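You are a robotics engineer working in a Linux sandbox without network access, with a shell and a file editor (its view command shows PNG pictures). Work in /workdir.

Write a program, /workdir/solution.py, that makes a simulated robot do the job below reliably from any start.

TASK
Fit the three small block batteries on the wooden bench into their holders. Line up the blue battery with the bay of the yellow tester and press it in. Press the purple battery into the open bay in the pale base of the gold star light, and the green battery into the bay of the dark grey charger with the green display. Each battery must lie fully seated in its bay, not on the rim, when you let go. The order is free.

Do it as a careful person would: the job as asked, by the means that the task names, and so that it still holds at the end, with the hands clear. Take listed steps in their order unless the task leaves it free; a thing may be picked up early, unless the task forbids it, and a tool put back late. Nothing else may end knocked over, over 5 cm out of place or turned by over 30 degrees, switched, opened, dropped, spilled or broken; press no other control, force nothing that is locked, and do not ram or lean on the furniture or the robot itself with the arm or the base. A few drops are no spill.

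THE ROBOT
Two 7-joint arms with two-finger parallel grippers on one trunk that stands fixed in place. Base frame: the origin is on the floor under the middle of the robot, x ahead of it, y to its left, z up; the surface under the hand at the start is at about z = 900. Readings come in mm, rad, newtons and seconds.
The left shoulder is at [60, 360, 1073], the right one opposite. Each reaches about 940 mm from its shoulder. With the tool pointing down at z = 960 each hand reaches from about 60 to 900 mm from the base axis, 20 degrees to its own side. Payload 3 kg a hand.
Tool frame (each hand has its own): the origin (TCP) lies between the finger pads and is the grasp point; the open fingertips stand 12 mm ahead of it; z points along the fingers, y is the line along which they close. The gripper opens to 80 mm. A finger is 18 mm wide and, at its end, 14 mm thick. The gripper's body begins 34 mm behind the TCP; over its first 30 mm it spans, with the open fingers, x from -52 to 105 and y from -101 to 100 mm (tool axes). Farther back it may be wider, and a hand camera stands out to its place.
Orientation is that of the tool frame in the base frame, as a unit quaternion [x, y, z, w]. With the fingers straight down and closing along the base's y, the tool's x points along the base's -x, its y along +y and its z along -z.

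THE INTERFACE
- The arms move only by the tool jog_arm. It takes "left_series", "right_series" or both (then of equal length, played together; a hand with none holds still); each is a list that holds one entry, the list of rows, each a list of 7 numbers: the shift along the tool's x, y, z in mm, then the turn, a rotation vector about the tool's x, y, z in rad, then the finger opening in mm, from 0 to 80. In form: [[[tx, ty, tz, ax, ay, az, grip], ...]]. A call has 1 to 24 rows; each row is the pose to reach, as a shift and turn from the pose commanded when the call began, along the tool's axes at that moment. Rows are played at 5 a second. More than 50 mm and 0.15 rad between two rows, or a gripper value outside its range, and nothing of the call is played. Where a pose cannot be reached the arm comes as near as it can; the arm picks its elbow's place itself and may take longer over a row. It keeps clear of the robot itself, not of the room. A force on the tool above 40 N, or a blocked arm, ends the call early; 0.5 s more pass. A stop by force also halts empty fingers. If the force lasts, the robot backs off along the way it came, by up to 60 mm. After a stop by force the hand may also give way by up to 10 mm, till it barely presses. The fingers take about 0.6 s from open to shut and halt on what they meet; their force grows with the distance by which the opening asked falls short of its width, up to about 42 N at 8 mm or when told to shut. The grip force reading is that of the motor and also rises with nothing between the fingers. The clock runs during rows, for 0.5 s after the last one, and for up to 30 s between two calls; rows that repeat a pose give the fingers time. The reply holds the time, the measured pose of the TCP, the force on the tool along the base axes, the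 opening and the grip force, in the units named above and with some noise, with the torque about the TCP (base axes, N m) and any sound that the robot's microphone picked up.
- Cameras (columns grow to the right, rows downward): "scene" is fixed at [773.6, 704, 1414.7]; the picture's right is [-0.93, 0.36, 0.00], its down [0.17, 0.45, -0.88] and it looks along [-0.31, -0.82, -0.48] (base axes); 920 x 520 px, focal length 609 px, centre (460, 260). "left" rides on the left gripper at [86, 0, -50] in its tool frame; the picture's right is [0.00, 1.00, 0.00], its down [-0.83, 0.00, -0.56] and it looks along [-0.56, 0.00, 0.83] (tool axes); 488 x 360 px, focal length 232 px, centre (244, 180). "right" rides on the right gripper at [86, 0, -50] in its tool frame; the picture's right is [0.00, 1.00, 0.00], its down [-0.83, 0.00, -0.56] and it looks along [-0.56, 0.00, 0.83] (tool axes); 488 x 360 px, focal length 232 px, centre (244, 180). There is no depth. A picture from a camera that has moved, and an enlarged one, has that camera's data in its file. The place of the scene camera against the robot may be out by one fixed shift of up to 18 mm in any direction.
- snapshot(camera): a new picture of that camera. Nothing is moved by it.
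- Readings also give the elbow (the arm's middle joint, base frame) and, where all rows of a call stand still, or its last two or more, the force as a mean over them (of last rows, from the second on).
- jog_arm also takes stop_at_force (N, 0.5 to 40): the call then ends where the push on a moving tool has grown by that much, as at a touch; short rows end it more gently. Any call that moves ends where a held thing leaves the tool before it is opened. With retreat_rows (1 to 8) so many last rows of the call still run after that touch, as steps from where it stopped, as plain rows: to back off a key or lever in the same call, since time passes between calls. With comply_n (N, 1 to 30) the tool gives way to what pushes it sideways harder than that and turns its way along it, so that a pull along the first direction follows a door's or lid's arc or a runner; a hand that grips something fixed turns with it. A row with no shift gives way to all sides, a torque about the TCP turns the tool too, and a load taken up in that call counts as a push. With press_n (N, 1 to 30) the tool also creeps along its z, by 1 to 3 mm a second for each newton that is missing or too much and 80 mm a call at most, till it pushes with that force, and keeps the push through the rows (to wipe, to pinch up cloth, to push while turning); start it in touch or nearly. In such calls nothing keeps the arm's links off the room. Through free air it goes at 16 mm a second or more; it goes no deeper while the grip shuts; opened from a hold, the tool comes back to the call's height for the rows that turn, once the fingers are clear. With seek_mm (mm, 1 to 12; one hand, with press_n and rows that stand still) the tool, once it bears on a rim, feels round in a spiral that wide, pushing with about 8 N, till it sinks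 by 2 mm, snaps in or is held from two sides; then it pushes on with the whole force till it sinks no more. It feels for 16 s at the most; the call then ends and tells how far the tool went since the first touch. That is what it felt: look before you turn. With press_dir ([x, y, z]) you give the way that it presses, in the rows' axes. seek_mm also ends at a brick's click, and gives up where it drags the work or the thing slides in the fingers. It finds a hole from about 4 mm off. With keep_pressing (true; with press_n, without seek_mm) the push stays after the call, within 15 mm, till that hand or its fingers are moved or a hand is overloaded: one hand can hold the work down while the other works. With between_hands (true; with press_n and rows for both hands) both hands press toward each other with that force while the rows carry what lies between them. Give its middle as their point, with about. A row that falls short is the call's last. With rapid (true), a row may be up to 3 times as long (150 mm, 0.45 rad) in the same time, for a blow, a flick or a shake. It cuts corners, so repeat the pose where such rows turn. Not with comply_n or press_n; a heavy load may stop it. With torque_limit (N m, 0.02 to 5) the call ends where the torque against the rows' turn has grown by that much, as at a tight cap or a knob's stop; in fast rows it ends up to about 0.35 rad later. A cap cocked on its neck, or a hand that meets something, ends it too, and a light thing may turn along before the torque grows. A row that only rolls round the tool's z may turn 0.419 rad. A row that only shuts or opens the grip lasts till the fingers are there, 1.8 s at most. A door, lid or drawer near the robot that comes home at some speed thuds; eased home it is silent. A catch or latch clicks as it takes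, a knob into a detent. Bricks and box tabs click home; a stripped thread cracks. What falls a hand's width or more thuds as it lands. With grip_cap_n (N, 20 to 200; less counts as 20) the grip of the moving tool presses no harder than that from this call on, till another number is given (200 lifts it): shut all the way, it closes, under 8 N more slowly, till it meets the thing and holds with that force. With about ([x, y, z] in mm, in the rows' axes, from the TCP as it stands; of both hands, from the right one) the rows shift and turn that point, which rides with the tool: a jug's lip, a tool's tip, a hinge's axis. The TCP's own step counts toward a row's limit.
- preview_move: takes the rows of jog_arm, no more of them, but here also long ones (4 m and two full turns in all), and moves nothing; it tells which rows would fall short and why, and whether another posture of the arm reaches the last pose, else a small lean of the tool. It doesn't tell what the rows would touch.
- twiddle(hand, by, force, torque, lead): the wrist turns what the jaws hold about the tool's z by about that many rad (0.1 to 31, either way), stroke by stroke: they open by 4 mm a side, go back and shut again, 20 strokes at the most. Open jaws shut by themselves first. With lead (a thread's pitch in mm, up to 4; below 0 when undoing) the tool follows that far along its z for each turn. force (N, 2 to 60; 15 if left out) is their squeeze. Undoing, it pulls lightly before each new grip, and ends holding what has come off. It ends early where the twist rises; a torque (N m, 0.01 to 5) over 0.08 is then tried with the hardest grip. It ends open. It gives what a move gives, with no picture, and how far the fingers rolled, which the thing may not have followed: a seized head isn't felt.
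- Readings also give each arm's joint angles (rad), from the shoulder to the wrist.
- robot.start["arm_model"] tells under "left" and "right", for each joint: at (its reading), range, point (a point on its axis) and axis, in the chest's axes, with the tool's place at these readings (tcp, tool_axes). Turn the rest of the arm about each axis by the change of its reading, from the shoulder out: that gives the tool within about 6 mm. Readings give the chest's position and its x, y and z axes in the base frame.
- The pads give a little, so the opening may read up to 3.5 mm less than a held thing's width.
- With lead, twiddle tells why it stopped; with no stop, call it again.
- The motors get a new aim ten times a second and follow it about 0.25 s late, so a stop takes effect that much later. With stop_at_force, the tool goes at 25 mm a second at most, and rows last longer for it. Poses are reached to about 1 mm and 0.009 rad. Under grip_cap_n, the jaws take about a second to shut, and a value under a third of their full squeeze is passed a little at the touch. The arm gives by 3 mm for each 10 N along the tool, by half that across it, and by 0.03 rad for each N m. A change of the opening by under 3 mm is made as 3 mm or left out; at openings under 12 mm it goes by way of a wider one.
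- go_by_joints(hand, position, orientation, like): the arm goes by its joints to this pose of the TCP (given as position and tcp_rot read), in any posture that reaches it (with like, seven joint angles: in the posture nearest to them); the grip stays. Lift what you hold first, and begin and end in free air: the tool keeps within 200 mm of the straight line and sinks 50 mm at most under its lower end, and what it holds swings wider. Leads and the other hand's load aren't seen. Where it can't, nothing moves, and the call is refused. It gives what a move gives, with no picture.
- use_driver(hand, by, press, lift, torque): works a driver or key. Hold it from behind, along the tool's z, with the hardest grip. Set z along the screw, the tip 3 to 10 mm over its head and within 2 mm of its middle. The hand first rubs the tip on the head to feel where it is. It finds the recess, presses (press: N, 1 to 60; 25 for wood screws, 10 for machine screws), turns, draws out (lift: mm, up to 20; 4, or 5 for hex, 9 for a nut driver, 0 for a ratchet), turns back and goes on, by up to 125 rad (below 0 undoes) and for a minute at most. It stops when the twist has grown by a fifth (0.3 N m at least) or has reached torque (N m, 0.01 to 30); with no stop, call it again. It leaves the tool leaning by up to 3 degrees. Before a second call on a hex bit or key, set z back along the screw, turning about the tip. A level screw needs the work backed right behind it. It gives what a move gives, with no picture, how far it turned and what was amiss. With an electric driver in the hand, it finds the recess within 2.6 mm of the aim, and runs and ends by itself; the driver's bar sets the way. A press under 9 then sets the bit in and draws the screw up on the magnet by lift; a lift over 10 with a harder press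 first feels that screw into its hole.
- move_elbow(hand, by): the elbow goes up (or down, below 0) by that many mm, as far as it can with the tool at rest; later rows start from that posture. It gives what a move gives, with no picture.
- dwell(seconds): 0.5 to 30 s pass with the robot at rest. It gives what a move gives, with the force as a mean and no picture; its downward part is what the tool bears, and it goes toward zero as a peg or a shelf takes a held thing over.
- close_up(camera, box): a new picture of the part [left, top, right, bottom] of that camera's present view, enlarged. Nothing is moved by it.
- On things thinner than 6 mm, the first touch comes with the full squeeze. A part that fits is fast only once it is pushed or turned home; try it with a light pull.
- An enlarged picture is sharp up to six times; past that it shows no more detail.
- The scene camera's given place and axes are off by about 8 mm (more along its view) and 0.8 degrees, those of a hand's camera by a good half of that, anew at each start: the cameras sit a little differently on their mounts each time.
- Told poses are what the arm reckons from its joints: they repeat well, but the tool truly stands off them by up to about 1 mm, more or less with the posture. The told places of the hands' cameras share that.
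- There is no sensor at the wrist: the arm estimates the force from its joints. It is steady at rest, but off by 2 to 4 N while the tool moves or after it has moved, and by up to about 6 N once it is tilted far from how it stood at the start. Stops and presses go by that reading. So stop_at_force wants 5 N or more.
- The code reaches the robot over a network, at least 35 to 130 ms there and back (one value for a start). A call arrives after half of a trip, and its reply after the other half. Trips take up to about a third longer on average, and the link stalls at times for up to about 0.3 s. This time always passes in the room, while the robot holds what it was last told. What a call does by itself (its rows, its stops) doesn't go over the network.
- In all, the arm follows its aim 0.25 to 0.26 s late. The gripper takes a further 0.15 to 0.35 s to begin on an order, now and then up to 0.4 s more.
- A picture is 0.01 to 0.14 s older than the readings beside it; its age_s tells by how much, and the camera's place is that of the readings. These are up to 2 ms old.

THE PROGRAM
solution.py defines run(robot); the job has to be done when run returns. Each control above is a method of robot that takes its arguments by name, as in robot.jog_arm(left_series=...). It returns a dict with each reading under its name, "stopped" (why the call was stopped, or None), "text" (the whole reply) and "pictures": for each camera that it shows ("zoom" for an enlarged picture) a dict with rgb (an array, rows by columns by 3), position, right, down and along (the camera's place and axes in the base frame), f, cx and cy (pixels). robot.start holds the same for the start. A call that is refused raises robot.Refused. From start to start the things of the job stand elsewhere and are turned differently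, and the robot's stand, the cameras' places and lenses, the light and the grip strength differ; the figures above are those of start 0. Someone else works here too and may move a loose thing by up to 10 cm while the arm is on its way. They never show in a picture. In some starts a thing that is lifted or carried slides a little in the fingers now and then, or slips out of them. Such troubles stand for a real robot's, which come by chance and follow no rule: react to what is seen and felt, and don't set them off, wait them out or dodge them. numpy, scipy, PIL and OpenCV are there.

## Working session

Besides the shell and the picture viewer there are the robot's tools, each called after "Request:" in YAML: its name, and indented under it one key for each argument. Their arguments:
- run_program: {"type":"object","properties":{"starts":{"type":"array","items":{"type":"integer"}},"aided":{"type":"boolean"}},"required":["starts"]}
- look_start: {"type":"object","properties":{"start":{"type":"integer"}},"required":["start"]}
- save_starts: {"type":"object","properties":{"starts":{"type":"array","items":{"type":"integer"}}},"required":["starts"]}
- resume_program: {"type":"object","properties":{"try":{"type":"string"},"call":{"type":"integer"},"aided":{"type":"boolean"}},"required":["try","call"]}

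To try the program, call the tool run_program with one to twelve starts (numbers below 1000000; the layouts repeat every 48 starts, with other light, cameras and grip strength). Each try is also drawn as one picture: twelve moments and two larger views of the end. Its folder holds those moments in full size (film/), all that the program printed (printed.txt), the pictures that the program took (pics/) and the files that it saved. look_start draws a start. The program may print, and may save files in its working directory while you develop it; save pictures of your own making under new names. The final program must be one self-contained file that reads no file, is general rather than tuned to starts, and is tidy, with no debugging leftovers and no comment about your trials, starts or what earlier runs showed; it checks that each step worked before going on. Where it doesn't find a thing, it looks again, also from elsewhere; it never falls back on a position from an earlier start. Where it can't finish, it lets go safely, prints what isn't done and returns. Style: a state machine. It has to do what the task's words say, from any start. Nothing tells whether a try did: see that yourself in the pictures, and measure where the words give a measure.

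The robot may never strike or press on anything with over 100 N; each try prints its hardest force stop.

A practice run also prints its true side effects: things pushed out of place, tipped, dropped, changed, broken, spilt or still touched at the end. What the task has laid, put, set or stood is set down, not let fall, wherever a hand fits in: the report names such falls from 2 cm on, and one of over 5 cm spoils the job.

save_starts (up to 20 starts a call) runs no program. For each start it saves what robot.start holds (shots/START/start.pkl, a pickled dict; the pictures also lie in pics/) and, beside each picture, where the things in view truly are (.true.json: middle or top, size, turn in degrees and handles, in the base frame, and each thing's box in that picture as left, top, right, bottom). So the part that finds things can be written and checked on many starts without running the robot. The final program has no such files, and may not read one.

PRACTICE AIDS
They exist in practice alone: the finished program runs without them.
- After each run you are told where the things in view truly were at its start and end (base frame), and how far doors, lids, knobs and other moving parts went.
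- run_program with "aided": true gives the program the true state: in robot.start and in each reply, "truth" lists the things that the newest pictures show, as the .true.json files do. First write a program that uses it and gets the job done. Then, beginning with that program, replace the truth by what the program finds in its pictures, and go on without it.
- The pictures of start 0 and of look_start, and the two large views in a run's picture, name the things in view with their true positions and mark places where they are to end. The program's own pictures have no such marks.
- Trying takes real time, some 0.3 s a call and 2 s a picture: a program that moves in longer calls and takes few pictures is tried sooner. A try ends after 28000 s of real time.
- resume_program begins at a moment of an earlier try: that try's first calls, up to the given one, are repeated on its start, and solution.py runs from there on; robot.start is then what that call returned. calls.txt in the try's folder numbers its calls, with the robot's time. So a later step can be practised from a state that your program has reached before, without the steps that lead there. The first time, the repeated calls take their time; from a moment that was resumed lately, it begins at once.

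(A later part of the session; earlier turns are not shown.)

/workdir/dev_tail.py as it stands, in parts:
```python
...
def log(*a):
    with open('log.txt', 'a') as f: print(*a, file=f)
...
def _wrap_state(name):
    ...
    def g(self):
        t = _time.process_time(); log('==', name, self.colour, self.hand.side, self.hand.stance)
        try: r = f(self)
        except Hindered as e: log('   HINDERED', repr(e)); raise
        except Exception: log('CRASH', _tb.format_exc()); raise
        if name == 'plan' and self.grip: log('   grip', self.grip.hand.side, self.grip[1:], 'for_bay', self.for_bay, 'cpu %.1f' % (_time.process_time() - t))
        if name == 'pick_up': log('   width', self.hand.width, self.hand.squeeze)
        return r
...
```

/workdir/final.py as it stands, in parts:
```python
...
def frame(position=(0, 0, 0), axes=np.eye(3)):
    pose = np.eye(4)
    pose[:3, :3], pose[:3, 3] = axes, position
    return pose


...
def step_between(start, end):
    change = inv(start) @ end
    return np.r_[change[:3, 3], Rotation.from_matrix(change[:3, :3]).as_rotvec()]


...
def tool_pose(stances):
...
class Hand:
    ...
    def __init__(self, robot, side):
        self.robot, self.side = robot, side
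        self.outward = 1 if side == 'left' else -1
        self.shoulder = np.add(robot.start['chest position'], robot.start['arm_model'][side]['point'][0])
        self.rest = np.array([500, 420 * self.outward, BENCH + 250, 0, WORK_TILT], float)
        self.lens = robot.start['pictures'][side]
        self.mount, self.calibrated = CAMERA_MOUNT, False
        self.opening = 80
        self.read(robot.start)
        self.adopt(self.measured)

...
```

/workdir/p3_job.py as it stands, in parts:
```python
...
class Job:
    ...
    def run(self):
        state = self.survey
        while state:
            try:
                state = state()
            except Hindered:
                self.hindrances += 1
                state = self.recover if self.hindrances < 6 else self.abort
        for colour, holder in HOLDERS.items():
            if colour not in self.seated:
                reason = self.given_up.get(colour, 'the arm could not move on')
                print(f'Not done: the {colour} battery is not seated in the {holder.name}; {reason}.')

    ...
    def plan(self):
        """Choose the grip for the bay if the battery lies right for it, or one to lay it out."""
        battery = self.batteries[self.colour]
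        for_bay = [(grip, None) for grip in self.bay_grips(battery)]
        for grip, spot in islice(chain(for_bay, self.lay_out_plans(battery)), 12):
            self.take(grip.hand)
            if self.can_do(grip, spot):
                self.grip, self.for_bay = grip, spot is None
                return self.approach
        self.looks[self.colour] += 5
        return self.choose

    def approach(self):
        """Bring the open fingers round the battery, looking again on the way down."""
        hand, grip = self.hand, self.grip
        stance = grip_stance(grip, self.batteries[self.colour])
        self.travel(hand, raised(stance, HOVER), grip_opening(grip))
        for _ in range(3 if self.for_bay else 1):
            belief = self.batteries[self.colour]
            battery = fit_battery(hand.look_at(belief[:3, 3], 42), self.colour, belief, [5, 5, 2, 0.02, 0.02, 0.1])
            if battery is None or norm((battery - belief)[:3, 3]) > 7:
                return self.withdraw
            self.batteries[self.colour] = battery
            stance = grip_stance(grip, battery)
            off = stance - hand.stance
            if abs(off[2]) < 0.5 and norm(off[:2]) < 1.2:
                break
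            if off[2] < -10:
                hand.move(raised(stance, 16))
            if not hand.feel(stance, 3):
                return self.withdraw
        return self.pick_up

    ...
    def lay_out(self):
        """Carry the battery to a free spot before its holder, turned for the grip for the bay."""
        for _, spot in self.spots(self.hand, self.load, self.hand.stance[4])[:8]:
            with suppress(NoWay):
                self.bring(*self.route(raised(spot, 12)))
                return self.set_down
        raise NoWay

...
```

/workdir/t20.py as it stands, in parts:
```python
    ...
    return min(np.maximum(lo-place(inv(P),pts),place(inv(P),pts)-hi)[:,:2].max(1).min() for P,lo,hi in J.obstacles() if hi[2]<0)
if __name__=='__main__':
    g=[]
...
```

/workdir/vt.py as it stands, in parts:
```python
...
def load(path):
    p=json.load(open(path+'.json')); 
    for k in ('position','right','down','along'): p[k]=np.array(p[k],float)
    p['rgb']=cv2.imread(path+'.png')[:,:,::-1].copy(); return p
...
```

Request:
run_program:
  starts: [106,112,119,129,141,135]
  aided: true

```text
start 106: the program ran to its end; ended at 327 s after 205 calls; force stops 0; side effects: none; picture: runs/014_start106/film.png
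truly, at the start (base frame, mm): rechargeable battery middle [539.0, 25.0, 908.0], turned 101.0 degrees; battery tester bay top [853.0, 200.0, 930.0], turned -90.0 degrees; rechargeable battery middle [581.0, -395.0, 908.0], turned -16.0 degrees; star light battery bay top [843.0, -295.0, 922.0], turned -90.0 degrees; rechargeable battery middle [817.0, 77.0, 908.0], turned -38.0 degrees; battery charger bay top [830.0, -10.0, 932.0], turned -90.0 degrees; battery tester test key middle [762.0, 200.0, 931.0], slid to -0.0 (shut 0.0, open 2.0); battery tester middle [808.0, 200.0, 921.0], turned -90.0 degrees; battery charger middle [810.0, -10.0, 922.0], turned -90.0 degrees; star marquee light power switch middle [833.0, -390.0, 923.0], slid to -0.0 (shut 0.0, open 2.0); star marquee light middle [878.0, -330.0, 1075.0], turned -90.0 degrees; star light battery lid middle [881.0, -295.0, 954.0], turned to 85.0 degrees (shut 0.0, open 85.0); hire bench second drawer middle [701.0, -143.0, 797.0], slid to 0.0 (shut 0.0, open 320.0)
truly, at the end (base frame, mm): rechargeable battery middle [852.0, 200.0, 939.0], turned -90.0 degrees; battery tester bay top [853.0, 200.0, 930.0], turned -90.0 degrees; rechargeable battery middle [844.0, -295.0, 931.0], turned -90.0 degrees; star light battery bay top [843.0, -295.0, 922.0], turned -90.0 degrees; rechargeable battery middle [830.0, -12.0, 941.0], turned -89.0 degrees; battery charger bay top [831.0, -12.0, 932.0], turned -92.0 degrees; star marquee light power switch middle [833.0, -390.0, 923.0], slid to -0.0 (shut 0.0, open 2.0); battery tester test key middle [762.0, 200.0, 931.0], slid to -0.0 (shut 0.0, open 2.0); star marquee light middle [878.0, -330.0, 1075.0], turned -90.0 degrees; battery tester middle [808.0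, 200.0, 921.0], turned -90.0 degrees; star light battery lid middle [881.0, -295.0, 954.0], turned to 85.0 degrees (shut 0.0, open 85.0)
truly, parts that move: battery tester test key slides from 0 (shut) to 2 (open) mm: -0 at the start, -0 to -0 on the way, -0 at the end; star marquee light power switch slides from 0 (shut) to 2 (open) mm: -0 at the start, -0 to -0 on the way, -0 at the end; star light battery lid turns from 0 (shut) to 85 (open) degrees: 85 at the start, 85 to 85 on the way, 85 at the end; hire bench second drawer slides from 0 (shut) to 320 (open) mm: 0 at the start, 0 to 0 on the way, 0 at the end; bubble wand wheel turns from 0 (shut) to 360 (open) degrees: 0 at the start, 0 to 0 on the way, 0 at the end; hire bench first drawer slides from 0 (shut) to 320 (open) mm: 0 at the start, 0 to 0 on the way, 0 at the end; mirror ball globe turns from 0 (shut) to 360 (open) degrees: -0 at the start, -0 to -0 on the way, -0 at the end

start 112: the program ran to its end; ended at 344 s after 218 calls; force stops 0; side effects: none; picture: runs/014_start112/film.png
truly, at the start (base frame, mm): rechargeable battery middle [549.0, 425.0, 908.0], turned 92.0 degrees; battery tester bay top [853.0, 250.0, 930.0], turned -90.0 degrees; rechargeable battery middle [859.0, -96.0, 908.0], turned -26.0 degrees; star light battery bay top [843.0, -245.0, 922.0], turned -90.0 degrees; rechargeable battery middle [553.0, 108.0, 908.0], turned -1.0 degrees; battery charger bay top [830.0, 40.0, 932.0], turned -90.0 degrees; battery tester test key middle [762.0, 250.0, 931.0], slid to -0.0 (shut 0.0, open 2.0); battery tester middle [808.0, 250.0, 921.0], turned -90.0 degrees; hire bench second drawer middle [701.0, -93.0, 797.0], slid to 0.0 (shut 0.0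, open 320.0); star light battery lid middle [880.0, -245.0, 954.0], turned to 85.0 degrees (shut 0.0, open 85.0); star marquee light power switch middle [833.0, -340.0, 923.0], slid to -0.0 (shut 0.0, open 2.0); star marquee light middle [878.0, -280.0, 1075.0], turned -90.0 degrees; battery charger middle [810.0, 40.0, 922.0], turned -90.0 degrees; bubble mix beaker middle [618.0, 650.0, 970.0], turned 180.0 degrees; bubble wand wheel middle [873.0, 570.0, 1060.0], turned to 0.0 degrees (shut 0.0, open 360.0)
truly, at the end (base frame, mm): rechargeable battery middle [854.0, 249.0, 939.0], turned -90.0 degrees; battery tester bay top [853.0, 250.0, 930.0], turned -90.0 degrees; rechargeable battery middle [843.0, -245.0, 931.0], turned -90.0 degrees; star light battery bay top [843.0, -245.0, 922.0], turned -90.0 degrees; rechargeable battery middle [830.0, 40.0, 941.0], turned -90.0 degrees; battery charger bay top [830.0, 40.0, 932.0], turned -90.0 degrees; bubble mix beaker middle [618.0, 650.0, 970.0], turned 180.0 degrees; battery tester test key middle [762.0, 250.0, 931.0], slid to -0.0 (shut 0.0, open 2.0); star marquee light power switch middle [833.0, -340.0, 923.0], slid to -0.0 (shut 0.0, open 2.0); bubble wand wheel middle [873.0, 570.0, 1060.0], turned to 0.0 degrees (shut 0.0, open 360.0); battery tester middle [808.0, 250.0, 921.0], turned -90.0 degrees; bubble feed cup middle [843.0, 570.0, 951.0], turned 180.0 degrees
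truly, parts that move: battery tester test key slides from 0 (shut) to 2 (open) mm: -0 at the start, -0 to -0 on the way, -0 at the end; hire bench second drawer slides from 0 (shut) to 320 (open) mm: 0 at the start, 0 to 0 on the way, 0 at the end; star light battery lid turns from 0 (shut) to 85 (open) degrees: 85 at the start, 85 to 85 on the way, 85 at the end; star marquee light power switch slides from 0 (shut) to 2 (open) mm: -0 at the start, -0 to -0 on the way, -0 at the end; bubble wand wheel turns from 0 (shut) to 360 (open) degrees: 0 at the start, 0 to 0 on the way, 0 at the end; bubble machine power switch slides from 0 (shut) to 2 (open) mm: -0 at the start, -0 to -0 on the way, -0 at the end; hire bench first drawer slides from 0 (shut) to 320 (open) mm: 0 at the start, 0 to 0 on the way, 0 at the end

start 119: the program ran to its end; ended at 953 s after 585 calls; force stops 1, the hardest at 40 N; side effects: none; picture: runs/014_start119/film.png
truly, at the start (base frame, mm): rechargeable battery middle [880.0, 93.0, 908.0], turned 178.0 degrees; battery tester bay top [903.0, 200.0, 930.0], turned -90.0 degrees; rechargeable battery middle [653.0, 12.0, 908.0], turned -137.0 degrees; star light battery bay top [893.0, -295.0, 922.0], turned -90.0 degrees; rechargeable battery middle [687.0, -65.0, 908.0], turned 149.0 degrees; battery charger bay top [880.0, -10.0, 932.0], turned -90.0 degrees; battery tester test key middle [812.0, 200.0, 931.0], slid to -0.0 (shut 0.0, open 2.0); battery tester middle [858.0, 200.0, 921.0], turned -90.0 degrees; star marquee light middle [928.0, -330.0, 1075.0], turned -90.0 degrees; star light battery lid middle [930.0, -295.0, 954.0], turned to 85.0 degrees (shut 0.0, open 85.0); star marquee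 light power switch middle [883.0, -390.0, 923.0], slid to -0.0 (shut 0.0, open 2.0); battery charger middle [860.0, -10.0, 922.0], turned -90.0 degrees; hire bench second drawer middle [751.0, -143.0, 797.0], slid to 0.0 (shut 0.0, open 320.0); hire bench first drawer middle [751.0, 392.0, 797.0], slid to 0.0 (shut 0.0, open 320.0); bubble mix beaker middle [668.0, 600.0, 970.0], turned 180.0 degrees; bubble wand wheel middle [923.0, 520.0, 1060.0], turned to 0.0 degrees (shut 0.0, open 360.0)
truly, at the end (base frame, mm): rechargeable battery middle [904.0, 200.0, 939.0], turned -91.0 degrees; battery tester bay top [903.0, 200.0, 930.0], turned -90.0 degrees; rechargeable battery middle [894.0, -296.0, 931.0], turned -90.0 degrees; star light battery bay top [893.0, -295.0, 922.0], turned -90.0 degrees; rechargeable battery middle [715.0, -62.0, 908.0], turned -90.0 degrees; battery charger bay top [880.0, -10.0, 932.0], turned -90.0 degrees; bubble mix beaker middle [668.0, 600.0, 970.0], turned 180.0 degrees; battery tester test key middle [812.0, 200.0, 931.0], slid to -0.0 (shut 0.0, open 2.0); bubble wand wheel middle [923.0, 520.0, 1060.0], turned to 0.0 degrees (shut 0.0, open 360.0); star marquee light power switch middle [883.0, -390.0, 923.0], slid to -0.0 (shut 0.0, open 2.0)
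truly, parts that move: battery tester test key slides from 0 (shut) to 2 (open) mm: -0 at the start, -0 to -0 on the way, -0 at the end; star light battery lid turns from 0 (shut) to 85 (open) degrees: 85 at the start, 85 to 85 on the way, 85 at the end; star marquee light power switch slides from 0 (shut) to 2 (open) mm: -0 at the start, -0 to -0 on the way, -0 at the end; hire bench second drawer slides from 0 (shut) to 320 (open) mm: 0 at the start, 0 to 0 on the way, 0 at the end; hire bench first drawer slides from 0 (shut) to 320 (open) mm: 0 at the start, 0 to 0 on the way, 0 at the end; bubble wand wheel turns from 0 (shut) to 360 (open) degrees: 0 at the start, 0 to 0 on the way, 0 at the end; bubble machine power switch slides from 0 (shut) to 2 (open) mm: -0 at the start, -0 to -0 on the way, -0 at the end; mirror ball globe turns from 0 (shut) to 360 (open) degrees: -0 at the start, -0 to -0 on the way, -0 at the end
Not done: the green battery is not seated in the charger; every try to grip and fit it failed.

start 129: the program ran to its end; ended at 224 s after 156 calls; force stops 0; side effects: none; picture: runs/014_start129/film.png
truly, at the start (base frame, mm): rechargeable battery middle [578.0, 454.0, 908.0], turned -8.0 degrees; battery tester bay top [853.0, 250.0, 930.0], turned -90.0 degrees; rechargeable battery middle [638.0, -344.0, 908.0], turned 57.0 degrees; star light battery bay top [843.0, -245.0, 922.0], turned -90.0 degrees; rechargeable battery middle [859.0, -57.0, 908.0], turned 69.0 degrees; battery charger bay top [830.0, 40.0, 932.0], turned -90.0 degrees; star marquee light middle [878.0, -280.0, 1075.0], turned -90.0 degrees; star light battery lid middle [880.0, -245.0, 954.0], turned to 85.0 degrees (shut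 0.0, open 85.0); star marquee light power switch middle [833.0, -340.0, 923.0], slid to -0.0 (shut 0.0, open 2.0); battery tester test key middle [762.0, 250.0, 931.0], slid to -0.0 (shut 0.0, open 2.0)
truly, at the end (base frame, mm): rechargeable battery middle [854.0, 249.0, 939.0], turned -90.0 degrees; battery tester bay top [853.0, 249.0, 930.0], turned -90.0 degrees; rechargeable battery middle [844.0, -245.0, 931.0], turned -90.0 degrees; star light battery bay top [843.0, -245.0, 922.0], turned -90.0 degrees; rechargeable battery middle [859.0, -57.0, 908.0], turned 69.0 degrees; battery charger bay top [830.0, 40.0, 932.0], turned -90.0 degrees; bubble mix beaker middle [618.0, 650.0, 970.0], turned 180.0 degrees; battery tester test key middle [762.0, 249.0, 931.0], slid to -0.0 (shut 0.0, open 2.0); star marquee light power switch middle [833.0, -340.0, 923.0], slid to -0.0 (shut 0.0, open 2.0); bubble wand wheel middle [873.0, 570.0, 1060.0], turned to 0.0 degrees (shut 0.0, open 360.0); battery tester middle [808.0, 249.0, 921.0], turned -90.0 degrees
truly, parts that move: star light battery lid turns from 0 (shut) to 85 (open) degrees: 85 at the start, 85 to 85 on the way, 85 at the end; star marquee light power switch slides from 0 (shut) to 2 (open) mm: -0 at the start, -0 to -0 on the way, -0 at the end; battery tester test key slides from 0 (shut) to 2 (open) mm: -0 at the start, -0 to -0 on the way, -0 at the end; bubble machine power switch slides from 0 (shut) to 2 (open) mm: -0 at the start, -0 to -0 on the way, -0 at the end; bubble wand wheel turns from 0 (shut) to 360 (open) degrees: 0 at the start, 0 to 0 on the way, 0 at the end; hire bench first drawer slides from 0 (shut) to 320 (open) mm: 0 at the start, 0 to 0 on the way, 0 at the end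; hire bench second drawer slides from 0 (shut) to 320 (open) mm: 0 at the start, 0 to 0 on the way, 0 at the end; mirror ball globe turns from 0 (shut) to 360 (open) degrees: -0 at the start, -0 to -0 on the way, -0 at the end
Not done: the green battery is not seated in the charger; every try to grip and fit it failed.

start 141: the program ran to its end; ended at 290 s after 196 calls; force stops 0; side effects: none; picture: runs/014_start141/film.png
truly, at the start (base frame, mm): rechargeable battery middle [868.0, 155.0, 908.0], turned 123.0 degrees; battery tester bay top [853.0, 250.0, 930.0], turned -90.0 degrees; rechargeable battery middle [548.0, -91.0, 908.0], turned -164.0 degrees; star light battery bay top [843.0, -245.0, 922.0], turned -90.0 degrees; rechargeable battery middle [669.0, -188.0, 908.0], turned 147.0 degrees; battery charger bay top [830.0, 40.0, 932.0], turned -90.0 degrees; battery tester test key middle [762.0, 250.0, 931.0], slid to -0.0 (shut 0.0, open 2.0); battery tester middle [808.0, 250.0, 921.0], turned -90.0 degrees; battery charger middle [810.0, 40.0, 922.0], turned -90.0 degrees
truly, at the end (base frame, mm): rechargeable battery middle [854.0, 249.0, 939.0], turned -90.0 degrees; battery tester bay top [853.0, 250.0, 930.0], turned -90.0 degrees; rechargeable battery middle [843.0, -245.0, 931.0], turned -90.0 degrees; star light battery bay top [843.0, -245.0, 922.0], turned -90.0 degrees; rechargeable battery middle [831.0, 39.0, 941.0], turned -90.0 degrees; battery charger bay top [830.0, 40.0, 932.0], turned -90.0 degrees; battery tester test key middle [762.0, 250.0, 931.0], slid to -0.0 (shut 0.0, open 2.0); star marquee light power switch middle [833.0, -340.0, 923.0], slid to -0.0 (shut 0.0, open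 2.0); battery tester middle [808.0, 250.0, 921.0], turned -90.0 degrees
truly, parts that move: battery tester test key slides from 0 (shut) to 2 (open) mm: -0 at the start, -0 to -0 on the way, -0 at the end; star marquee light power switch slides from 0 (shut) to 2 (open) mm: -0 at the start, -0 to -0 on the way, -0 at the end; hire bench first drawer slides from 0 (shut) to 320 (open) mm: 0 at the start, 0 to 0 on the way, 0 at the end; hire bench second drawer slides from 0 (shut) to 320 (open) mm: 0 at the start, 0 to 0 on the way, 0 at the end; star light battery lid turns from 0 (shut) to 85 (open) degrees: 85 at the start, 85 to 85 on the way, 85 at the end; mirror ball globe turns from 0 (shut) to 360 (open) degrees: -0 at the start, -0 to -0 on the way, -0 at the end; mirror ball power switch slides from 0 (shut) to 2 (open) mm: -0 at the start, -0 to -0 on the way, -0 at the end

start 135: the program ran to its end; ended at 415 s after 1003 calls; force stops 0; side effects: none; picture: runs/014_start135/film.png
truly, at the start (base frame, mm): rechargeable battery middle [797.0, 22.0, 908.0], turned 9.0 degrees; battery tester bay top [803.0, 150.0, 930.0], turned -90.0 degrees; rechargeable battery middle [584.0, -12.0, 908.0], turned 33.0 degrees; star light battery bay top [793.0, -345.0, 922.0], turned -90.0 degrees; rechargeable battery middle [577.0, -143.0, 908.0], turned 38.0 degrees; battery charger bay top [780.0, -60.0, 932.0], turned -90.0 degrees; star marquee light middle [828.0, -380.0, 1075.0], turned -90.0 degrees; star light battery lid middle [830.0, -345.0, 954.0], turned to 85.0 degrees (shut 0.0, open 85.0); battery tester test key middle [712.0, 150.0, 931.0], slid to -0.0 (shut 0.0, open 2.0); star marquee light power switch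 middle [783.0, -440.0, 923.0], slid to -0.0 (shut 0.0, open 2.0); battery tester middle [758.0, 150.0, 921.0], turned -90.0 degrees; battery charger middle [760.0, -60.0, 922.0], turned -90.0 degrees; hire bench second drawer middle [651.0, -193.0, 797.0], slid to 0.0 (shut 0.0, open 320.0); bubble machine power switch middle [888.0, 410.0, 1103.0], slid to -0.0 (shut 0.0, open 2.0); bubble wand wheel middle [823.0, 470.0, 1060.0], turned to 0.0 degrees (shut 0.0, open 360.0); bubble mix beaker middle [568.0, 550.0, 970.0], turned 180.0 degrees
truly, at the end (base frame, mm): rechargeable battery middle [804.0, 149.0, 939.0], turned -90.0 degrees; battery tester bay top [803.0, 149.0, 930.0], turned -90.0 degrees; rechargeable battery middle [792.0, -345.0, 931.0], turned -90.0 degrees; star light battery bay top [793.0, -345.0, 922.0], turned -90.0 degrees; rechargeable battery middle [780.0, -60.0, 941.0], turned -90.0 degrees; battery charger bay top [780.0, -60.0, 932.0], turned -90.0 degrees; battery charger middle [760.0, -60.0, 922.0], turned -90.0 degrees; battery tester test key middle [712.0, 150.0, 931.0], slid to -0.0 (shut 0.0, open 2.0); battery charger cord middle [962.0, -104.0, 939.0]; battery tester middle [758.0, 150.0, 921.0], turned -90.0 degrees; star light battery lid middle [830.0, -345.0, 954.0], turned to 85.0 degrees (shut 0.0, open 85.0); star marquee light middle [828.0, -380.0, 1075.0], turned -90.0 degrees; battery charger plug middle [1088.0, -130.0, 1050.0], turned -90.0 degrees; star marquee light power switch middle [783.0, -440.0, 923.0], slid to -0.0 (shut 0.0, open 2.0); bubble machine middle [848.0, 470.0, 1000.0], turned -90.0 degrees
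truly, parts that move: star light battery lid turns from 0 (shut) to 85 (open) degrees: 85 at the start, 85 to 85 on the way, 85 at the end; battery tester test key slides from 0 (shut) to 2 (open) mm: -0 at the start, -0 to -0 on the way, -0 at the end; star marquee light power switch slides from 0 (shut) to 2 (open) mm: -0 at the start, -0 to -0 on the way, -0 at the end; hire bench second drawer slides from 0 (shut) to 320 (open) mm: 0 at the start, 0 to 0 on the way, 0 at the end; bubble machine power switch slides from 0 (shut) to 2 (open) mm: -0 at the start, -0 to -0 on the way, -0 at the end; bubble wand wheel turns from 0 (shut) to 360 (open) degrees: 0 at the start, 0 to 0 on the way, 0 at the end; hire bench first drawer slides from 0 (shut) to 320 (open) mm: 0 at the start, 0 to 0 on the way, 0 at the end; mirror ball globe turns from 0 (shut) to 360 (open) degrees: -0 at the start, -0 to -0 on the way, -0 at the end
Not done: the blue battery is not seated in the yellow tester; every try to grip and fit it failed.
Not done: the green battery is not seated in the charger; every try to grip and fit it failed.
```

```bash
cd /workdir && cat > sm.py <<'E'
# condensed logs: python sm.py 'runs/014_*'
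import sys,glob,re
A={'survey':'SURVEY','choose':'','locate':'L','plan':'P','approach':'A','pick_up':'G','lay_out':'lay','set_down':'set','carry':'C','line_up':'line','insert':'ins','check':'chk','withdraw':'w','recover':'REC','abort':'ABORT','finish':'fin'}
for d in sorted(glob.glob(sys.argv[1])):
    out=[]; col=None; last=None
    for l in open(d+'/log.txt'):
        w=l.split()
        if not w: continue
        t=None
        if w[0]=='==':
            if w[1] not in('choose','survey','finish') and w[2]!=col: col=w[2]; out.append('|'+col.upper())
            t=A.get(w[1],w[1])
        elif w[0]=='HINDERED': t='<'+l.strip()[9:60].replace('Hindered','')+'>'
        elif w[0]=='PREVIEW': t='pv'
        elif w[0]=='STOP': t='(stop)'
        elif w[0]=='CRASH': t='CRASH'
        elif w[0] in('bat','bay','cal') and w[1]=='None': t=w[0]+'?'
        elif w[0]=='seated' and w[1]=='False': t='notseated'
        elif w[0]=='seek': t='SEEK'
        if t and not(t==last=='pv'): out.append(t)
        if t: last=t
    s=' '.join(out)
    s=s.replace('L P A G lay set w ','LAY ').replace('L P A G C line ins chk','FIT').replace('L chk','ok')
    s=re.sub(r'(( \S+){1,8}?)\1{2,}',r' {\1 }*',s)
    print(d.split('/')[-1],s[:int(sys.argv[2]) if len(sys.argv)>2 else 700])
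E
python sm.py 'runs/014_*' 1200; grep -h -E "PREVIEW" runs/014_start135/log.txt | cut -c1-260 | sort | uniq -c | sort -rn | head -5
```

```text
014_start106 SURVEY |BLUE L P A G lay (stop) <('stopped in row 12 (left hand): the held t> REC w LAY FIT |GREEN LAY L P A G C line ins (stop) notseated line ins (stop) chk |PURPLE LAY FIT |GREEN ok |BLUE ok fin
014_start112 SURVEY bay? |BLUE L P A G lay set (stop) w L P A G C line lay set w L bay? P A G C line ins chk |GREEN LAY FIT |PURPLE LAY FIT |GREEN ok |BLUE ok fin
014_start119 SURVEY |BLUE LAY L bay? P A G C line ins chk |GREEN LAY L P A G lay (stop) <('stopped in row 5 (right hand): the force > REC w { LAY }* L P A G lay (stop) <('stopped in row 5 (right hand): the held t> REC w { LAY }* L |PURPLE L P A G lay set (stop) w FIT |BLUE ok fin
014_start129 SURVEY |BLUE LAY L bay? P A G C line ins chk |GREEN L P |PURPLE LAY FIT |GREEN { L P }* L |BLUE ok |PURPLE ok fin
014_start135 SURVEY |BLUE LAY L P A G C line ins (stop) (stop) notseated line ins notseated line ins chk |GREEN LAY FIT |PURPLE LAY FIT |BLUE { L pv <NoWay()> REC w }* L |GREEN { L pv chk (stop) <('fell short')> REC w }* L fin pv
014_start141 SURVEY bay? |BLUE LAY FIT |GREEN L bay? P A G lay set w L (stop) P A G C line ins chk |PURPLE L pv <('fell short')> REC w L pv P A G lay set w FIT |BLUE ok |GREEN ok fin
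    242    PREVIEW right hand would fall short: row 1, 2, 3, 4, 5 (row 1: joint 5, 6 at its end (1 is at the shoulder); short by 10.0 mm and 0.0 rad; another posture of the arm reaches the last pose)
    120    PREVIEW right hand would fall short: row 1, 2, 3, 5, 6, 7 (row 1: joint 5, 6 at its end (1 is at the shoulder); short by 10.0 mm and 0.0 rad; another posture of the arm reaches the last pose)
    120    PREVIEW right hand would fall short: row 1, 2, 3, 4, 5, 6, 7 (row 1: joint 5, 6 at its end (1 is at the shoulder); short by 10.0 mm and 0.0 rad; another posture of the arm reaches the last pose)
     24    PREVIEW right hand would fall short: row 1, 2, 3, 4, 5 (row 1: joint 5, 6 at its end (1 is at the shoulder); short by 9.0 mm and 0.0 rad; another posture of the arm reaches the last pose)
     14    PREVIEW right hand would fall short: row 3, 5, 6, 7 (row 3: joint 5 at its end (1 is at the shoulder); short by 8.0 mm and 0.0 rad; another posture of the arm reaches the last pose)
```

```bash
cd /workdir && grep -n -E "STOP|HINDERED" runs/014_start106/log.txt runs/014_start119/log.txt runs/014_start141/log.txt | cut -c1-330; echo; awk '/locate green/{c++} c>=1 && c<=4' runs/014_start119/log.txt | cut -c1-170 | head -50; echo; grep -A3 "locate green" runs/014_start129/log.txt | head -4
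```

```text
runs/014_start106/log.txt:17:   STOP stopped in row 12 (left hand): the held thing left the tool; the commanded pose is now the measured one [652.1, 200.1, 930.6] [0.4, -3.8, -0.3] 33.9 clock: 62.5 left_position: [652.1, 200.1, 930.6] left_tcp_rot: [0.657, 0.754, 0.001, 0.001] left_force: [0.4, -3.8, -0.3] left_wrist_torque: [0.
runs/014_start106/log.txt:18:   HINDERED Hindered('stopped in row 12 (left hand): the held thing left the tool; the commanded pose is now the measured one')
runs/014_start106/log.txt:81:   STOP stopped in row 14 (right hand): it sank and bears again, or is held from two sides; the commanded pose is now the measured one [832.7, -8.1, 964.0] [-2.1, 0.8, 0.3] 42.9 clock: 212.7 left_position: [499.0, 418.4, 1149.2] left_tcp_rot: [0.933, -0.001, 0.359, -0.001] left_force: [0.4, -1.2, 0.7
runs/014_start106/log.txt:88:   STOP stopped in row 14 (right hand): it sank and bears again, or is held from two sides; the commanded pose is now the measured one [830.6, -10.2, 961.5] [-1.7, 0.2, -1.6] 42.9 clock: 224.7 left_position: [499.1, 418.3, 1149.2] left_tcp_rot: [0.933, -0.001, 0.359, -0.001] left_force: [-0.6, -1.2, 
runs/014_start119/log.txt:62:   STOP stopped in row 5 (right hand): the force on the tool passed its limit at 40 N (the readings are from after the stop); the commanded pose is now the measured one [714.2, -58.9, 929.4] [-1.2, 0.5, -0.4] 0.0 clock: 169.0 left_position: [501.2, 421.6, 1151.0] left_tcp_rot: [0.934, -0.001, 0.357, 
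runs/014_start119/log.txt:63:   HINDERED Hindered('stopped in row 5 (right hand): the force on the tool passed its limit at 40 N (the readings are from after the stop); the commanded pose is now the measured one')
runs/014_start119/log.txt:273:   STOP stopped in row 5 (right hand): the held thing left the tool; the commanded pose is now the measured one [714.5, -58.4, 929.3] [0.3, -0.2, -0.4] 0.0 clock: 749.6 left_position: [501.1, 421.6, 1151.0] left_tcp_rot: [0.934, -0.001, 0.357, 0.0] left_force: [-1.3, -0.1, 0.1] left_wrist_torque: [0
runs/014_start119/log.txt:274:   HINDERED Hindered('stopped in row 5 (right hand): the held thing left the tool; the commanded pose is now the measured one')
runs/014_start119/log.txt:322:   STOP stopped in row 10 (right hand): the force on the tool changed by as much as was asked; the commanded pose now lies on the row's line, as far along as the tool got [724.6, -296.4, 919.6] [-2.0, -0.7, 1.6] 25.2 clock: 893.2 left_position: [502.9, 420.9, 1148.9] left_tcp_rot: [0.934, -0.001, 0.
runs/014_start141/log.txt:55:   STOP None [499.9, -420.0, 1149.7] [-0.9, 0.4, -1.2] 36.2 clock: 154.6 left_position: [501.5, 418.1, 1151.9] left_tcp_rot: [0.934, -0.003, 0.357, 0.001] left_force: [-0.1, 2.2, -0.3] left_wrist_torque: [0.01, -0.23, -0
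runs/014_start141/log.txt:82:   HINDERED Hindered('fell short')

== locate green left [872.5 199.2 992.5   0.3  42.1]
   bat [687.4 -67.1 908.4] yaw 148.8 sl 0.4 h 135.4 
== plan green right [ 662.2  -78.7 1050.6   25.3   42.1]
   grip right (np.int64(1), -1, 0, 3, 7) for_bay False cpu 0.8
== approach green right [ 662.2  -78.7 1050.6   25.3   42.1]
   bat [689.4 -66.9 907.6] yaw 149.0 sl 0.3 h 33.7 
== pick_up green right [ 689.4  -66.9  914.4 -211.     0. ]
   width 25.2 42.0
== lay_out green right [ 689.4  -66.9  914.4 -211.     0. ]
== set_down green right [713.5 -58.8 927.2 -89.7   0. ]
== withdraw green right [713.5 -58.8 914.1 -89.7   0. ]
== locate green right [713.5 -58.8 944.1 -89.7   0. ]
   bat [713.  -61.  908.3] yaw 90.1 sl 0.1 h 135.0 
== plan green right [ 685.9  -71.4 1050.1   24.6   42.2]
   grip right (np.int64(1), -1, 0, 3, 7) for_bay False cpu 0.6
== approach green right [ 685.9  -71.4 1050.1   24.6   42.2]
   bat [713.6 -58.8 907.5] yaw -89.8 sl 0.1 h 34.1 
== pick_up green right [713.6 -58.8 914.4 -89.8   0. ]
   width 25.2 41.7
== lay_out green right [713.6 -58.8 914.4 -89.8   0. ]
   STOP stopped in row 5 (right hand): the force on the tool passed its limit at 40 N (the readings are from after the stop); the commanded pose is now the measured one [
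   HINDERED Hindered('stopped in row 5 (right hand): the force on the tool passed its limit at 40 N (the readings are from after the stop); the commanded pose is now the 
== recover green right [714.2 -58.9 929.4 -89.8   0.1]
== withdraw green right [714.2 -58.9 929.4 -89.8   0.1]
== locate green right [714.2 -58.9 959.4 -89.8   0.1]
   bat [712.8 -60.9 908.4] yaw 90.0 sl 0.2 h 135.2 
== plan green right [ 686.2  -71.1 1050.4   25.    42.1]
   grip right (np.int64(1), -1, 0, 3, 7) for_bay False cpu 0.6
== approach green right [ 686.2  -71.1 1050.4   25.    42.1]
   bat [713.4 -58.8 907.7] yaw -89.9 sl 0.1 h 33.3 
== pick_up green right [713.4 -58.8 914.5 -89.9   0. ]
   width 25.2 42.1
== lay_out green right [713.4 -58.8 914.5 -89.9   0. ]
== set_down green right [713.5 -58.8 927.1 -89.7   0. ]
== withdraw green right [713.5 -58.8 914.1 -89.7   0. ]
== locate green right [713.5 -58.8 944.1 -89.7   0. ]
   bat [713.2 -61.  908.1] yaw 90.5 sl 0.2 h 135.4 
== plan green right [ 686.5  -71.1 1050.2   24.7   41.9]
   grip right (np.int64(1), -1, 0, 3, 7) for_bay False cpu 0.6
== approach green right [ 686.5  -71.1 1050.2   24.7   41.9]
   bat [713.9 -58.7 907.7] yaw -89.4 sl 0.2 h 33.7 
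== pick_up green right [713.9 -58.7 914.6 -89.4   0. ]
   width 25.2 41.4
== lay_out green right [713.9 -58.7 914.6 -89.4   0. ]
== set_down green right [713.5 -58.8 927.2 -89.7   0. ]
== withdraw green right [713.5 -58.8 914.1 -89.7   0. ]

== locate green left [822.8 249.2 991.7   0.1  41.8]
   bat [857.6 -60.5 908.7] yaw 69.3 sl 0.0 h 134.9 
== plan green right [ 830.5  -67.9 1050.5   20.8   41.9]
   grip left (0, 1, 42, 11.7, 7) for_bay True cpu 0.3
```

```bash
cd /workdir && grep -n -B12 -m1 PREVIEW runs/014_start135/log.txt | cut -c1-230; grep -E "PREVIEW" runs/014_start141/log.txt | cut -c1-250; python -c "
import pickle,numpy as np
np.set_printoptions(precision=3,suppress=True)
s=pickle.load(open('shots/0/start.pkl','rb'))
for side in('left','right'):
  for k,v in s['arm_model'][side].items(): print(side,k,np.array(v).round(3).tolist())
"
```

```text
113-   bay [ 791.8 -344.8  922.5] yaw -89.9 sl 0.0 
114-   bat [ 756.7 -343.3  944.7] yaw -89.7 sl 0.6 h 12.6 
115-== insert purple right [ 757.1 -343.3  964.1    0.6   41.8]
116-   press [792.6, -342.6, 949.3] [4.4, -1.5, 11.1] 43.2
117-   bat [ 792.1 -343.5  932.4] yaw -89.6 sl 0.2 h 10.6 
118-   seated True [0.3 0.3 1.7]
119-== check purple right [ 791.8 -343.   975.4    0.6   42.2]
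120-   bat [ 790.8 -343.3  929.8] yaw -89.7 sl 0.4 h 48.5 
121-   seated True [ 0.1 -1.  -0.9]
122-== choose purple right [ 761.6 -344.4  985.1   -0.    42. ]
123-== choose purple right [ 761.6 -344.4  985.1   -0.    42. ]
124-== locate blue right [ 761.6 -344.4  985.1   -0.    42. ]
125:   PREVIEW right hand would fall short: row 2, 3, 4, 5 (row 2: joint 5, 6 at its end (1 is at the shoulder); short by 80.0 mm and 0.017 rad; another posture of the arm reaches the last pose)
   PREVIEW right hand would fall short: row 4, 5 (row 4: joint 1, 7 at its end (1 is at the shoulder); short by 12.0 mm and 0.017 rad; another posture of the arm reaches the last pose)
   PREVIEW right hand would fall short: row 4, 5, 6, 7 (row 4: joint 1, 7 at its end (1 is at the shoulder); short by 1.0 mm and 0.244 rad; another posture of the arm reaches the last pose)
   PREVIEW right hand would fall short: row 4, 5 (row 4: joint 1, 7 at its end (1 is at the shoulder); short by 11.0 mm and 0.017 rad; another posture of the arm reaches the last pose)
   PREVIEW right hand would fall short: row 4, 5, 6, 7 (row 4: joint 1, 7 at its end (1 is at the shoulder); short by 1.0 mm and 0.227 rad; another posture of the arm reaches the last pose)
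   PREVIEW right hand would fall short: row 3, 4, 5 (row 3: joint 1, 7 at its end (1 is at the shoulder); short by 4.0 mm and 0.07 rad; another posture of the arm reaches the last pose)
   PREVIEW right hand would fall short: row 4, 5, 6, 7 (row 4: joint 1, 7 at its end (1 is at the shoulder); short by 1.0 mm and 0.122 rad; another posture of the arm reaches the last pose)
   PREVIEW right hand would fall short: row 3, 4, 5 (row 3: joint 1, 7 at its end (1 is at the shoulder); short by 4.0 mm and 0.07 rad; another posture of the arm reaches the last pose)
   PREVIEW right hand would fall short: row 4, 5, 6, 7 (row 4: joint 1, 7 at its end (1 is at the shoulder); short by 1.0 mm and 0.105 rad; another posture of the arm reaches the last pose)
left at [0.216, -0.31, 0.155, 2.038, 0.047, 1.412, 0.354]
left range [[-2.862, 2.862], [-1.728, 1.728], [-2.862, 2.862], [0.105, 3.037], [-2.862, 2.862], [-0.576, 3.124], [-3.648, 2.077]]
left point [[60.0, 360.0, 0.0], [60.0, 360.0, 0.0], [-34.3, 380.7, 300.9], [38.7, 351.6, 325.8], [404.9, 211.0, 346.0], [404.9, 211.0, 346.0], [487.3, 180.3, 238.9]]
left axis [[0.0, 0.0, -1.0], [0.215, 0.977, 0.0], [0.298, -0.066, -0.952], [0.356, 0.933, 0.047], [-0.925, 0.345, 0.159], [0.349, 0.937, 0.0], [0.001, -0.001, 1.0]]Traceback (most recent call last):
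  File "<string>", line 6, in <module>
    for k,v in s['arm_model'][side].items(): print(side,k,np.array(v).round(3).tolist())
                                                          ~~~~~~~~~~~~~~~~~^^^
numpy._core._exceptions._UFuncOutputCastingError: Cannot cast ufunc 'multiply' output from dtype('float64') to dtype('bool') with casting rule 'same_kind'
```

```bash
cd /workdir && sed -n 72,92p runs/014_start106/log.txt | cut -c1-215; echo; awk '/carry blue/{c=1} c&&n++<26' runs/014_start135/log.txt | cut -c1-215; echo;  awk '/carry blue/{c=1} c&&n++<7' runs/014_start112/log.txt | cut -c1-215
```

```text
   bat [665.4  -5.6 908.8] yaw -89.8 sl 0.5 h 11.5 
== pick_up green right [665.5  -5.6 927.1   0.2  41.9]
   width 43.0 31.3
== carry green right [665.5  -5.6 927.1   0.2  41.9]
   bay [830.4  -8.8 934.5] yaw -89.7 sl 0.0 
== line_up green right [704.6  -4.  977.6   0.   42. ]
   bay [831.  -9. 934.] yaw -90.2 sl 0.0 
   bat [795.7  -7.6 956. ] yaw -90.0 sl 1.5 h 14.2 
== insert green right [795.9  -7.7 977.    0.1  42. ]
   STOP stopped in row 14 (right hand): it sank and bears again, or is held from two sides; the commanded pose is now the measured one [832.7, -8.1, 964.0] [-2.1, 0.8, 0.3] 42.9 clock: 212.7 left_position: [499.0, 4
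   bat [833.  -10.2 945.5] yaw -90.5 sl 7.2 h 13.9 
   seated False [2.8 2.1 3.3]
== line_up green right [833.1  -7.6 979.2  -0.6  42.9]
   bay [830.8  -9.2 934.2] yaw -89.8 sl 0.0 
   bat [796.4  -7.5 958. ] yaw -90.5 sl 0.4 h 13.8 
== insert green right [796.9  -7.6 978.6  -0.5  41.8]
   STOP stopped in row 14 (right hand): it sank and bears again, or is held from two sides; the commanded pose is now the measured one [830.6, -10.2, 961.5] [-1.7, 0.2, -1.6] 42.9 clock: 224.7 left_position: [499.1,
   bat [830.9  -9.8 943. ] yaw -89.6 sl 1.6 h 14.0 
   seated True [2.2 0.1 0.5]
== check green right [831.   -9.8 993.7   0.5  42.8]
   bat [831.3  -9.7 941.8] yaw -89.3 sl 1.5 h 46.9 

== carry blue left [602.6 146.8 926.6   0.4  42.2]
   bay [801.9 149.5 930.6] yaw -89.3 sl 0.0 
== line_up blue left [677.1 150.  976.3   0.6  41.6]
   bay [802.6 149.5 930.4] yaw -89.9 sl 0.0 
   bat [767.7 149.6 954.5] yaw -89.1 sl 0.8 h 12.5 
== insert blue left [768.3 150.5 973.8   0.8  42.1]
   STOP stopped in row 10 (left hand): the force on the tool changed by as much as was asked; the commanded pose now lies on the row's line, as far along as the tool got [804.1, 152.3, 965.1] [-1.3, -0.3, 2.6] 43.2 
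   STOP stopped in row 14 (left hand): it sank and bears again, or is held from two sides; the commanded pose is now the measured one [803.2, 149.8, 959.9] [-2.0, -0.5, 1.2] 43.2 clock: 101.5 left_position: [803.2, 
   bat [802.8 147.2 944.9] yaw -90.5 sl 5.6 h 10.4 
   seated False [3.8 0.2 6.2]
== line_up blue left [802.8 149.  973.9  -0.3  42.3]
   bay [802.5 149.3 930.4] yaw -89.8 sl 0.0 
   bat [767.7 152.2 952.1] yaw -89.5 sl 1.4 h 12.3 
== insert blue left [768.6 152.2 971.2   0.5  42. ]
   press [804.2, 150.4, 961.4] [-3.5, -0.2, 11.5] 43.2
   bat [804.  149.3 945.2] yaw -89.7 sl 2.6 h 9.8 
   seated False [1.7 1.6 6.5]
== line_up blue left [802.8 151.  968.5   0.1  41.9]
   bay [802.7 149.3 930.1] yaw -89.8 sl 0.0 
   bat [767.4 151.1 951.8] yaw -89.7 sl 1.7 h 12.6 
== insert blue left [768.4 151.  971.1   0.1  41.9]
   press [804.3, 150.8, 956.2] [-1.1, -0.3, 10.9] 43.2
   bat [804.3 150.  940.2] yaw -89.3 sl 2.6 h 9.5 
   seated True [0.9 1.6 1.8]
== check blue left [804.1 150.6 979.5   0.1  42.3]
   bat [803.5 150.  938.3] yaw -89.8 sl 2.3 h 47.0 

== carry blue left [653.2 300.  926.9   0.3  42. ]
   bay [853.4 249.7 931.3] yaw -89.7 sl 0.0 
== line_up blue left [727.2 250.  974.    0.3  42. ]
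   bay [854.1 249.9 931.5] yaw -90.0 sl 0.0 
   bat [819.8 251.4 952.2] yaw -89.6 sl 0.9 h 15.3 
== lay_out blue left [819.6 251.2 974.2   0.3  42. ]
== set_down blue left [653.2 248.5 942.5   0.3  42. ]
```

```bash
cd /workdir && cat > kin.py <<'E'
import pickle
from final import *
np.set_printoptions(precision=2,suppress=True,linewidth=190)
S=pickle.load(open('/workdir/shots/0/start.pkl','rb'))
def fk(side,q):
    m=S['arm_model'][side]; T=np.eye(4)
    for p,a,d in zip(m['point'],m['axis'],np.subtract(q,m['at'])):
        Rm=Rotation.from_rotvec(np.array(a)/norm(a)*d).as_matrix(); T=T@frame(p-Rm@np.array(p),Rm)
    return frame(S['chest position'])@T@frame(m['tcp'],Rotation.from_matrix(np.array(m['tool_axes']).T).as_matrix())
def ik(side,st,q3,q0=None):
    m=S['arm_model'][side]; T=tool_pose(st)
    f=lambda q: np.r_[step_between(T,fk(side,q))*[1,1,1,300,300,300],300*(q[2]-q3)]
    if q0 is None:
        b=np.arctan2(st[1]-m['point'][0][1],st[0]-60)
        q0=[-b,0.3,0,1.6,0,2.0,-b+np.radians(st[3])-np.pi*(1 if side=='left' else -1)]
    r=least_squares(f,q0); return r.x,r.cost
if __name__=='__main__':
    for side in('left','right'): print(side,{k:v for k,v in S['arm_model'][side].items() if k in('at','range','tcp','tool_axes')}); print(S['arm_model'][side]['axis'])
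    for st in ([500,-420,1150,0,42],[500,-360,1050,0,42],[690,-260,1130,0,42],[600,-345,927,0,42],[670,-345,967,0,42],[760,-345,985,0,42],[792,-345,950,0,42],[893,-295,950,0,42],[780,-60,960,0,42],[880,-10,960,0,42],[620,-60,927,0,42]):
        print(st,*[ik('right',np.array(st,float),q3)[0] for q3 in (0,0.4)])
E
python kin.py
```

```text
left {'at': [0.21642, -0.31049, 0.15516, 2.03802, 0.04747, 1.41162, 0.3543], 'range': [[-2.86234, 2.86234], [-1.72788, 1.72788], [-2.86234, 2.86234], [0.10472, 3.03687], [-2.86234, 2.86234], [-0.57596, 3.12414], [-3.64774, 2.07694]], 'tcp': [487.2, 180.4, 138.9], 'tool_axes': [[-1.0, 0.0025, 0.0006], [0.0025, 1.0, 0.0007], [-0.0006, 0.0007, -1.0]]}
[[0.0, 0.0, -1.0], [0.2148, 0.9767, 0.0], [0.2985, -0.0656, -0.9522], [0.3559, 0.9333, 0.0472], [-0.9251, 0.3447, 0.1593], [0.3493, 0.937, 0.0005], [0.0006, -0.0007, 1.0]]
right {'at': [0.10175, -0.22078, 0.1309, 2.04954, 0.02967, 1.31144, 0.22218], 'range': [[-2.86234, 2.86234], [-1.72788, 1.72788], [-2.86234, 2.86234], [0.10472, 3.03687], [-2.86234, 2.86234], [-0.57596, 3.12414], [-3.64774, 2.07694]], 'tcp': [537.4, -240.1, 100.2], 'tool_axes': [[-1.0, 0.0004, 0.0005], [0.0004, 1.0, 0.0], [-0.0005, 0.0, -1.0]]}
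[[0.0, 0.0, 1.0], [-0.1016, 0.9948, 0.0], [-0.2178, -0.0222, 0.9757], [-0.2274, 0.9734, -0.0286], [0.9427, 0.2127, -0.2569], [-0.22, 0.9755, 0.0001], [-0.0005, 0.0, -1.0]]
[500, -420, 1150, 0, 42] [-0.13 -0.67 -0.    2.77  0.27  0.32  2.79] [-0.51 -0.71  0.4   2.72  0.81  0.45  2.41]
[500, -360, 1050, 0, 42] [ 0.   -0.47  0.    2.93  0.   -0.05  3.14] [-0.19 -0.46  0.4   2.84  1.01  0.02  2.37]
[690, -260, 1130, 0, 42] [ 0.13 -0.01  0.    2.21 -0.4   0.23  3.63] [-0.27 -0.02  0.4   2.21 -0.38  0.23  3.62]
[600, -345, 927, 0, 42] [ 0.05  0.21 -0.    2.64  0.08 -0.44  3.1 ] [-0.29  0.22  0.4   2.63  0.3  -0.45  2.88]
[670, -345, 967, 0, 42] [ 0.06  0.23 -0.    2.42  0.18 -0.24  3.02] [-0.21  0.26  0.4   2.33  0.86 -0.26  2.37]
[760, -345, 985, 0, 42] [-0.04  0.39 -0.    2.07 -0.44 -0.06  3.55] [-0.19  0.61  0.4   1.48  2.46 -0.42  0.6 ]
[792, -345, 950, 0, 42] [-0.05  0.54 -0.    1.93 -0.57 -0.07  3.67] [-0.16  0.76  0.4   1.32  2.41 -0.44  0.59]
[893, -295, 950, 0, 42] [ 0.06  0.81  0.    1.46 -0.27  0.15  3.46] [-0.26  0.87  0.4   1.39 -0.94  0.28  3.86]
[780, -60, 960, 0, 42] [ 0.51  1.19  0.    0.48  2.69 -0.84  0.71] [ 0.05  0.68  0.4   1.61 -1.27  0.45  4.49]
[880, -10, 960, 0, 42] [ 0.42  1.05  0.    0.96 -0.58  0.52  3.97] [ 0.22  1.09  0.4   0.92 -1.01  0.64  4.11]
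[620, -60, 927, 0, 42] [ 0.46  0.34 -0.    2.11 -1.54  0.3   5.03] [ 0.42  0.6   0.4   1.87  1.63 -0.66  1.96]
```

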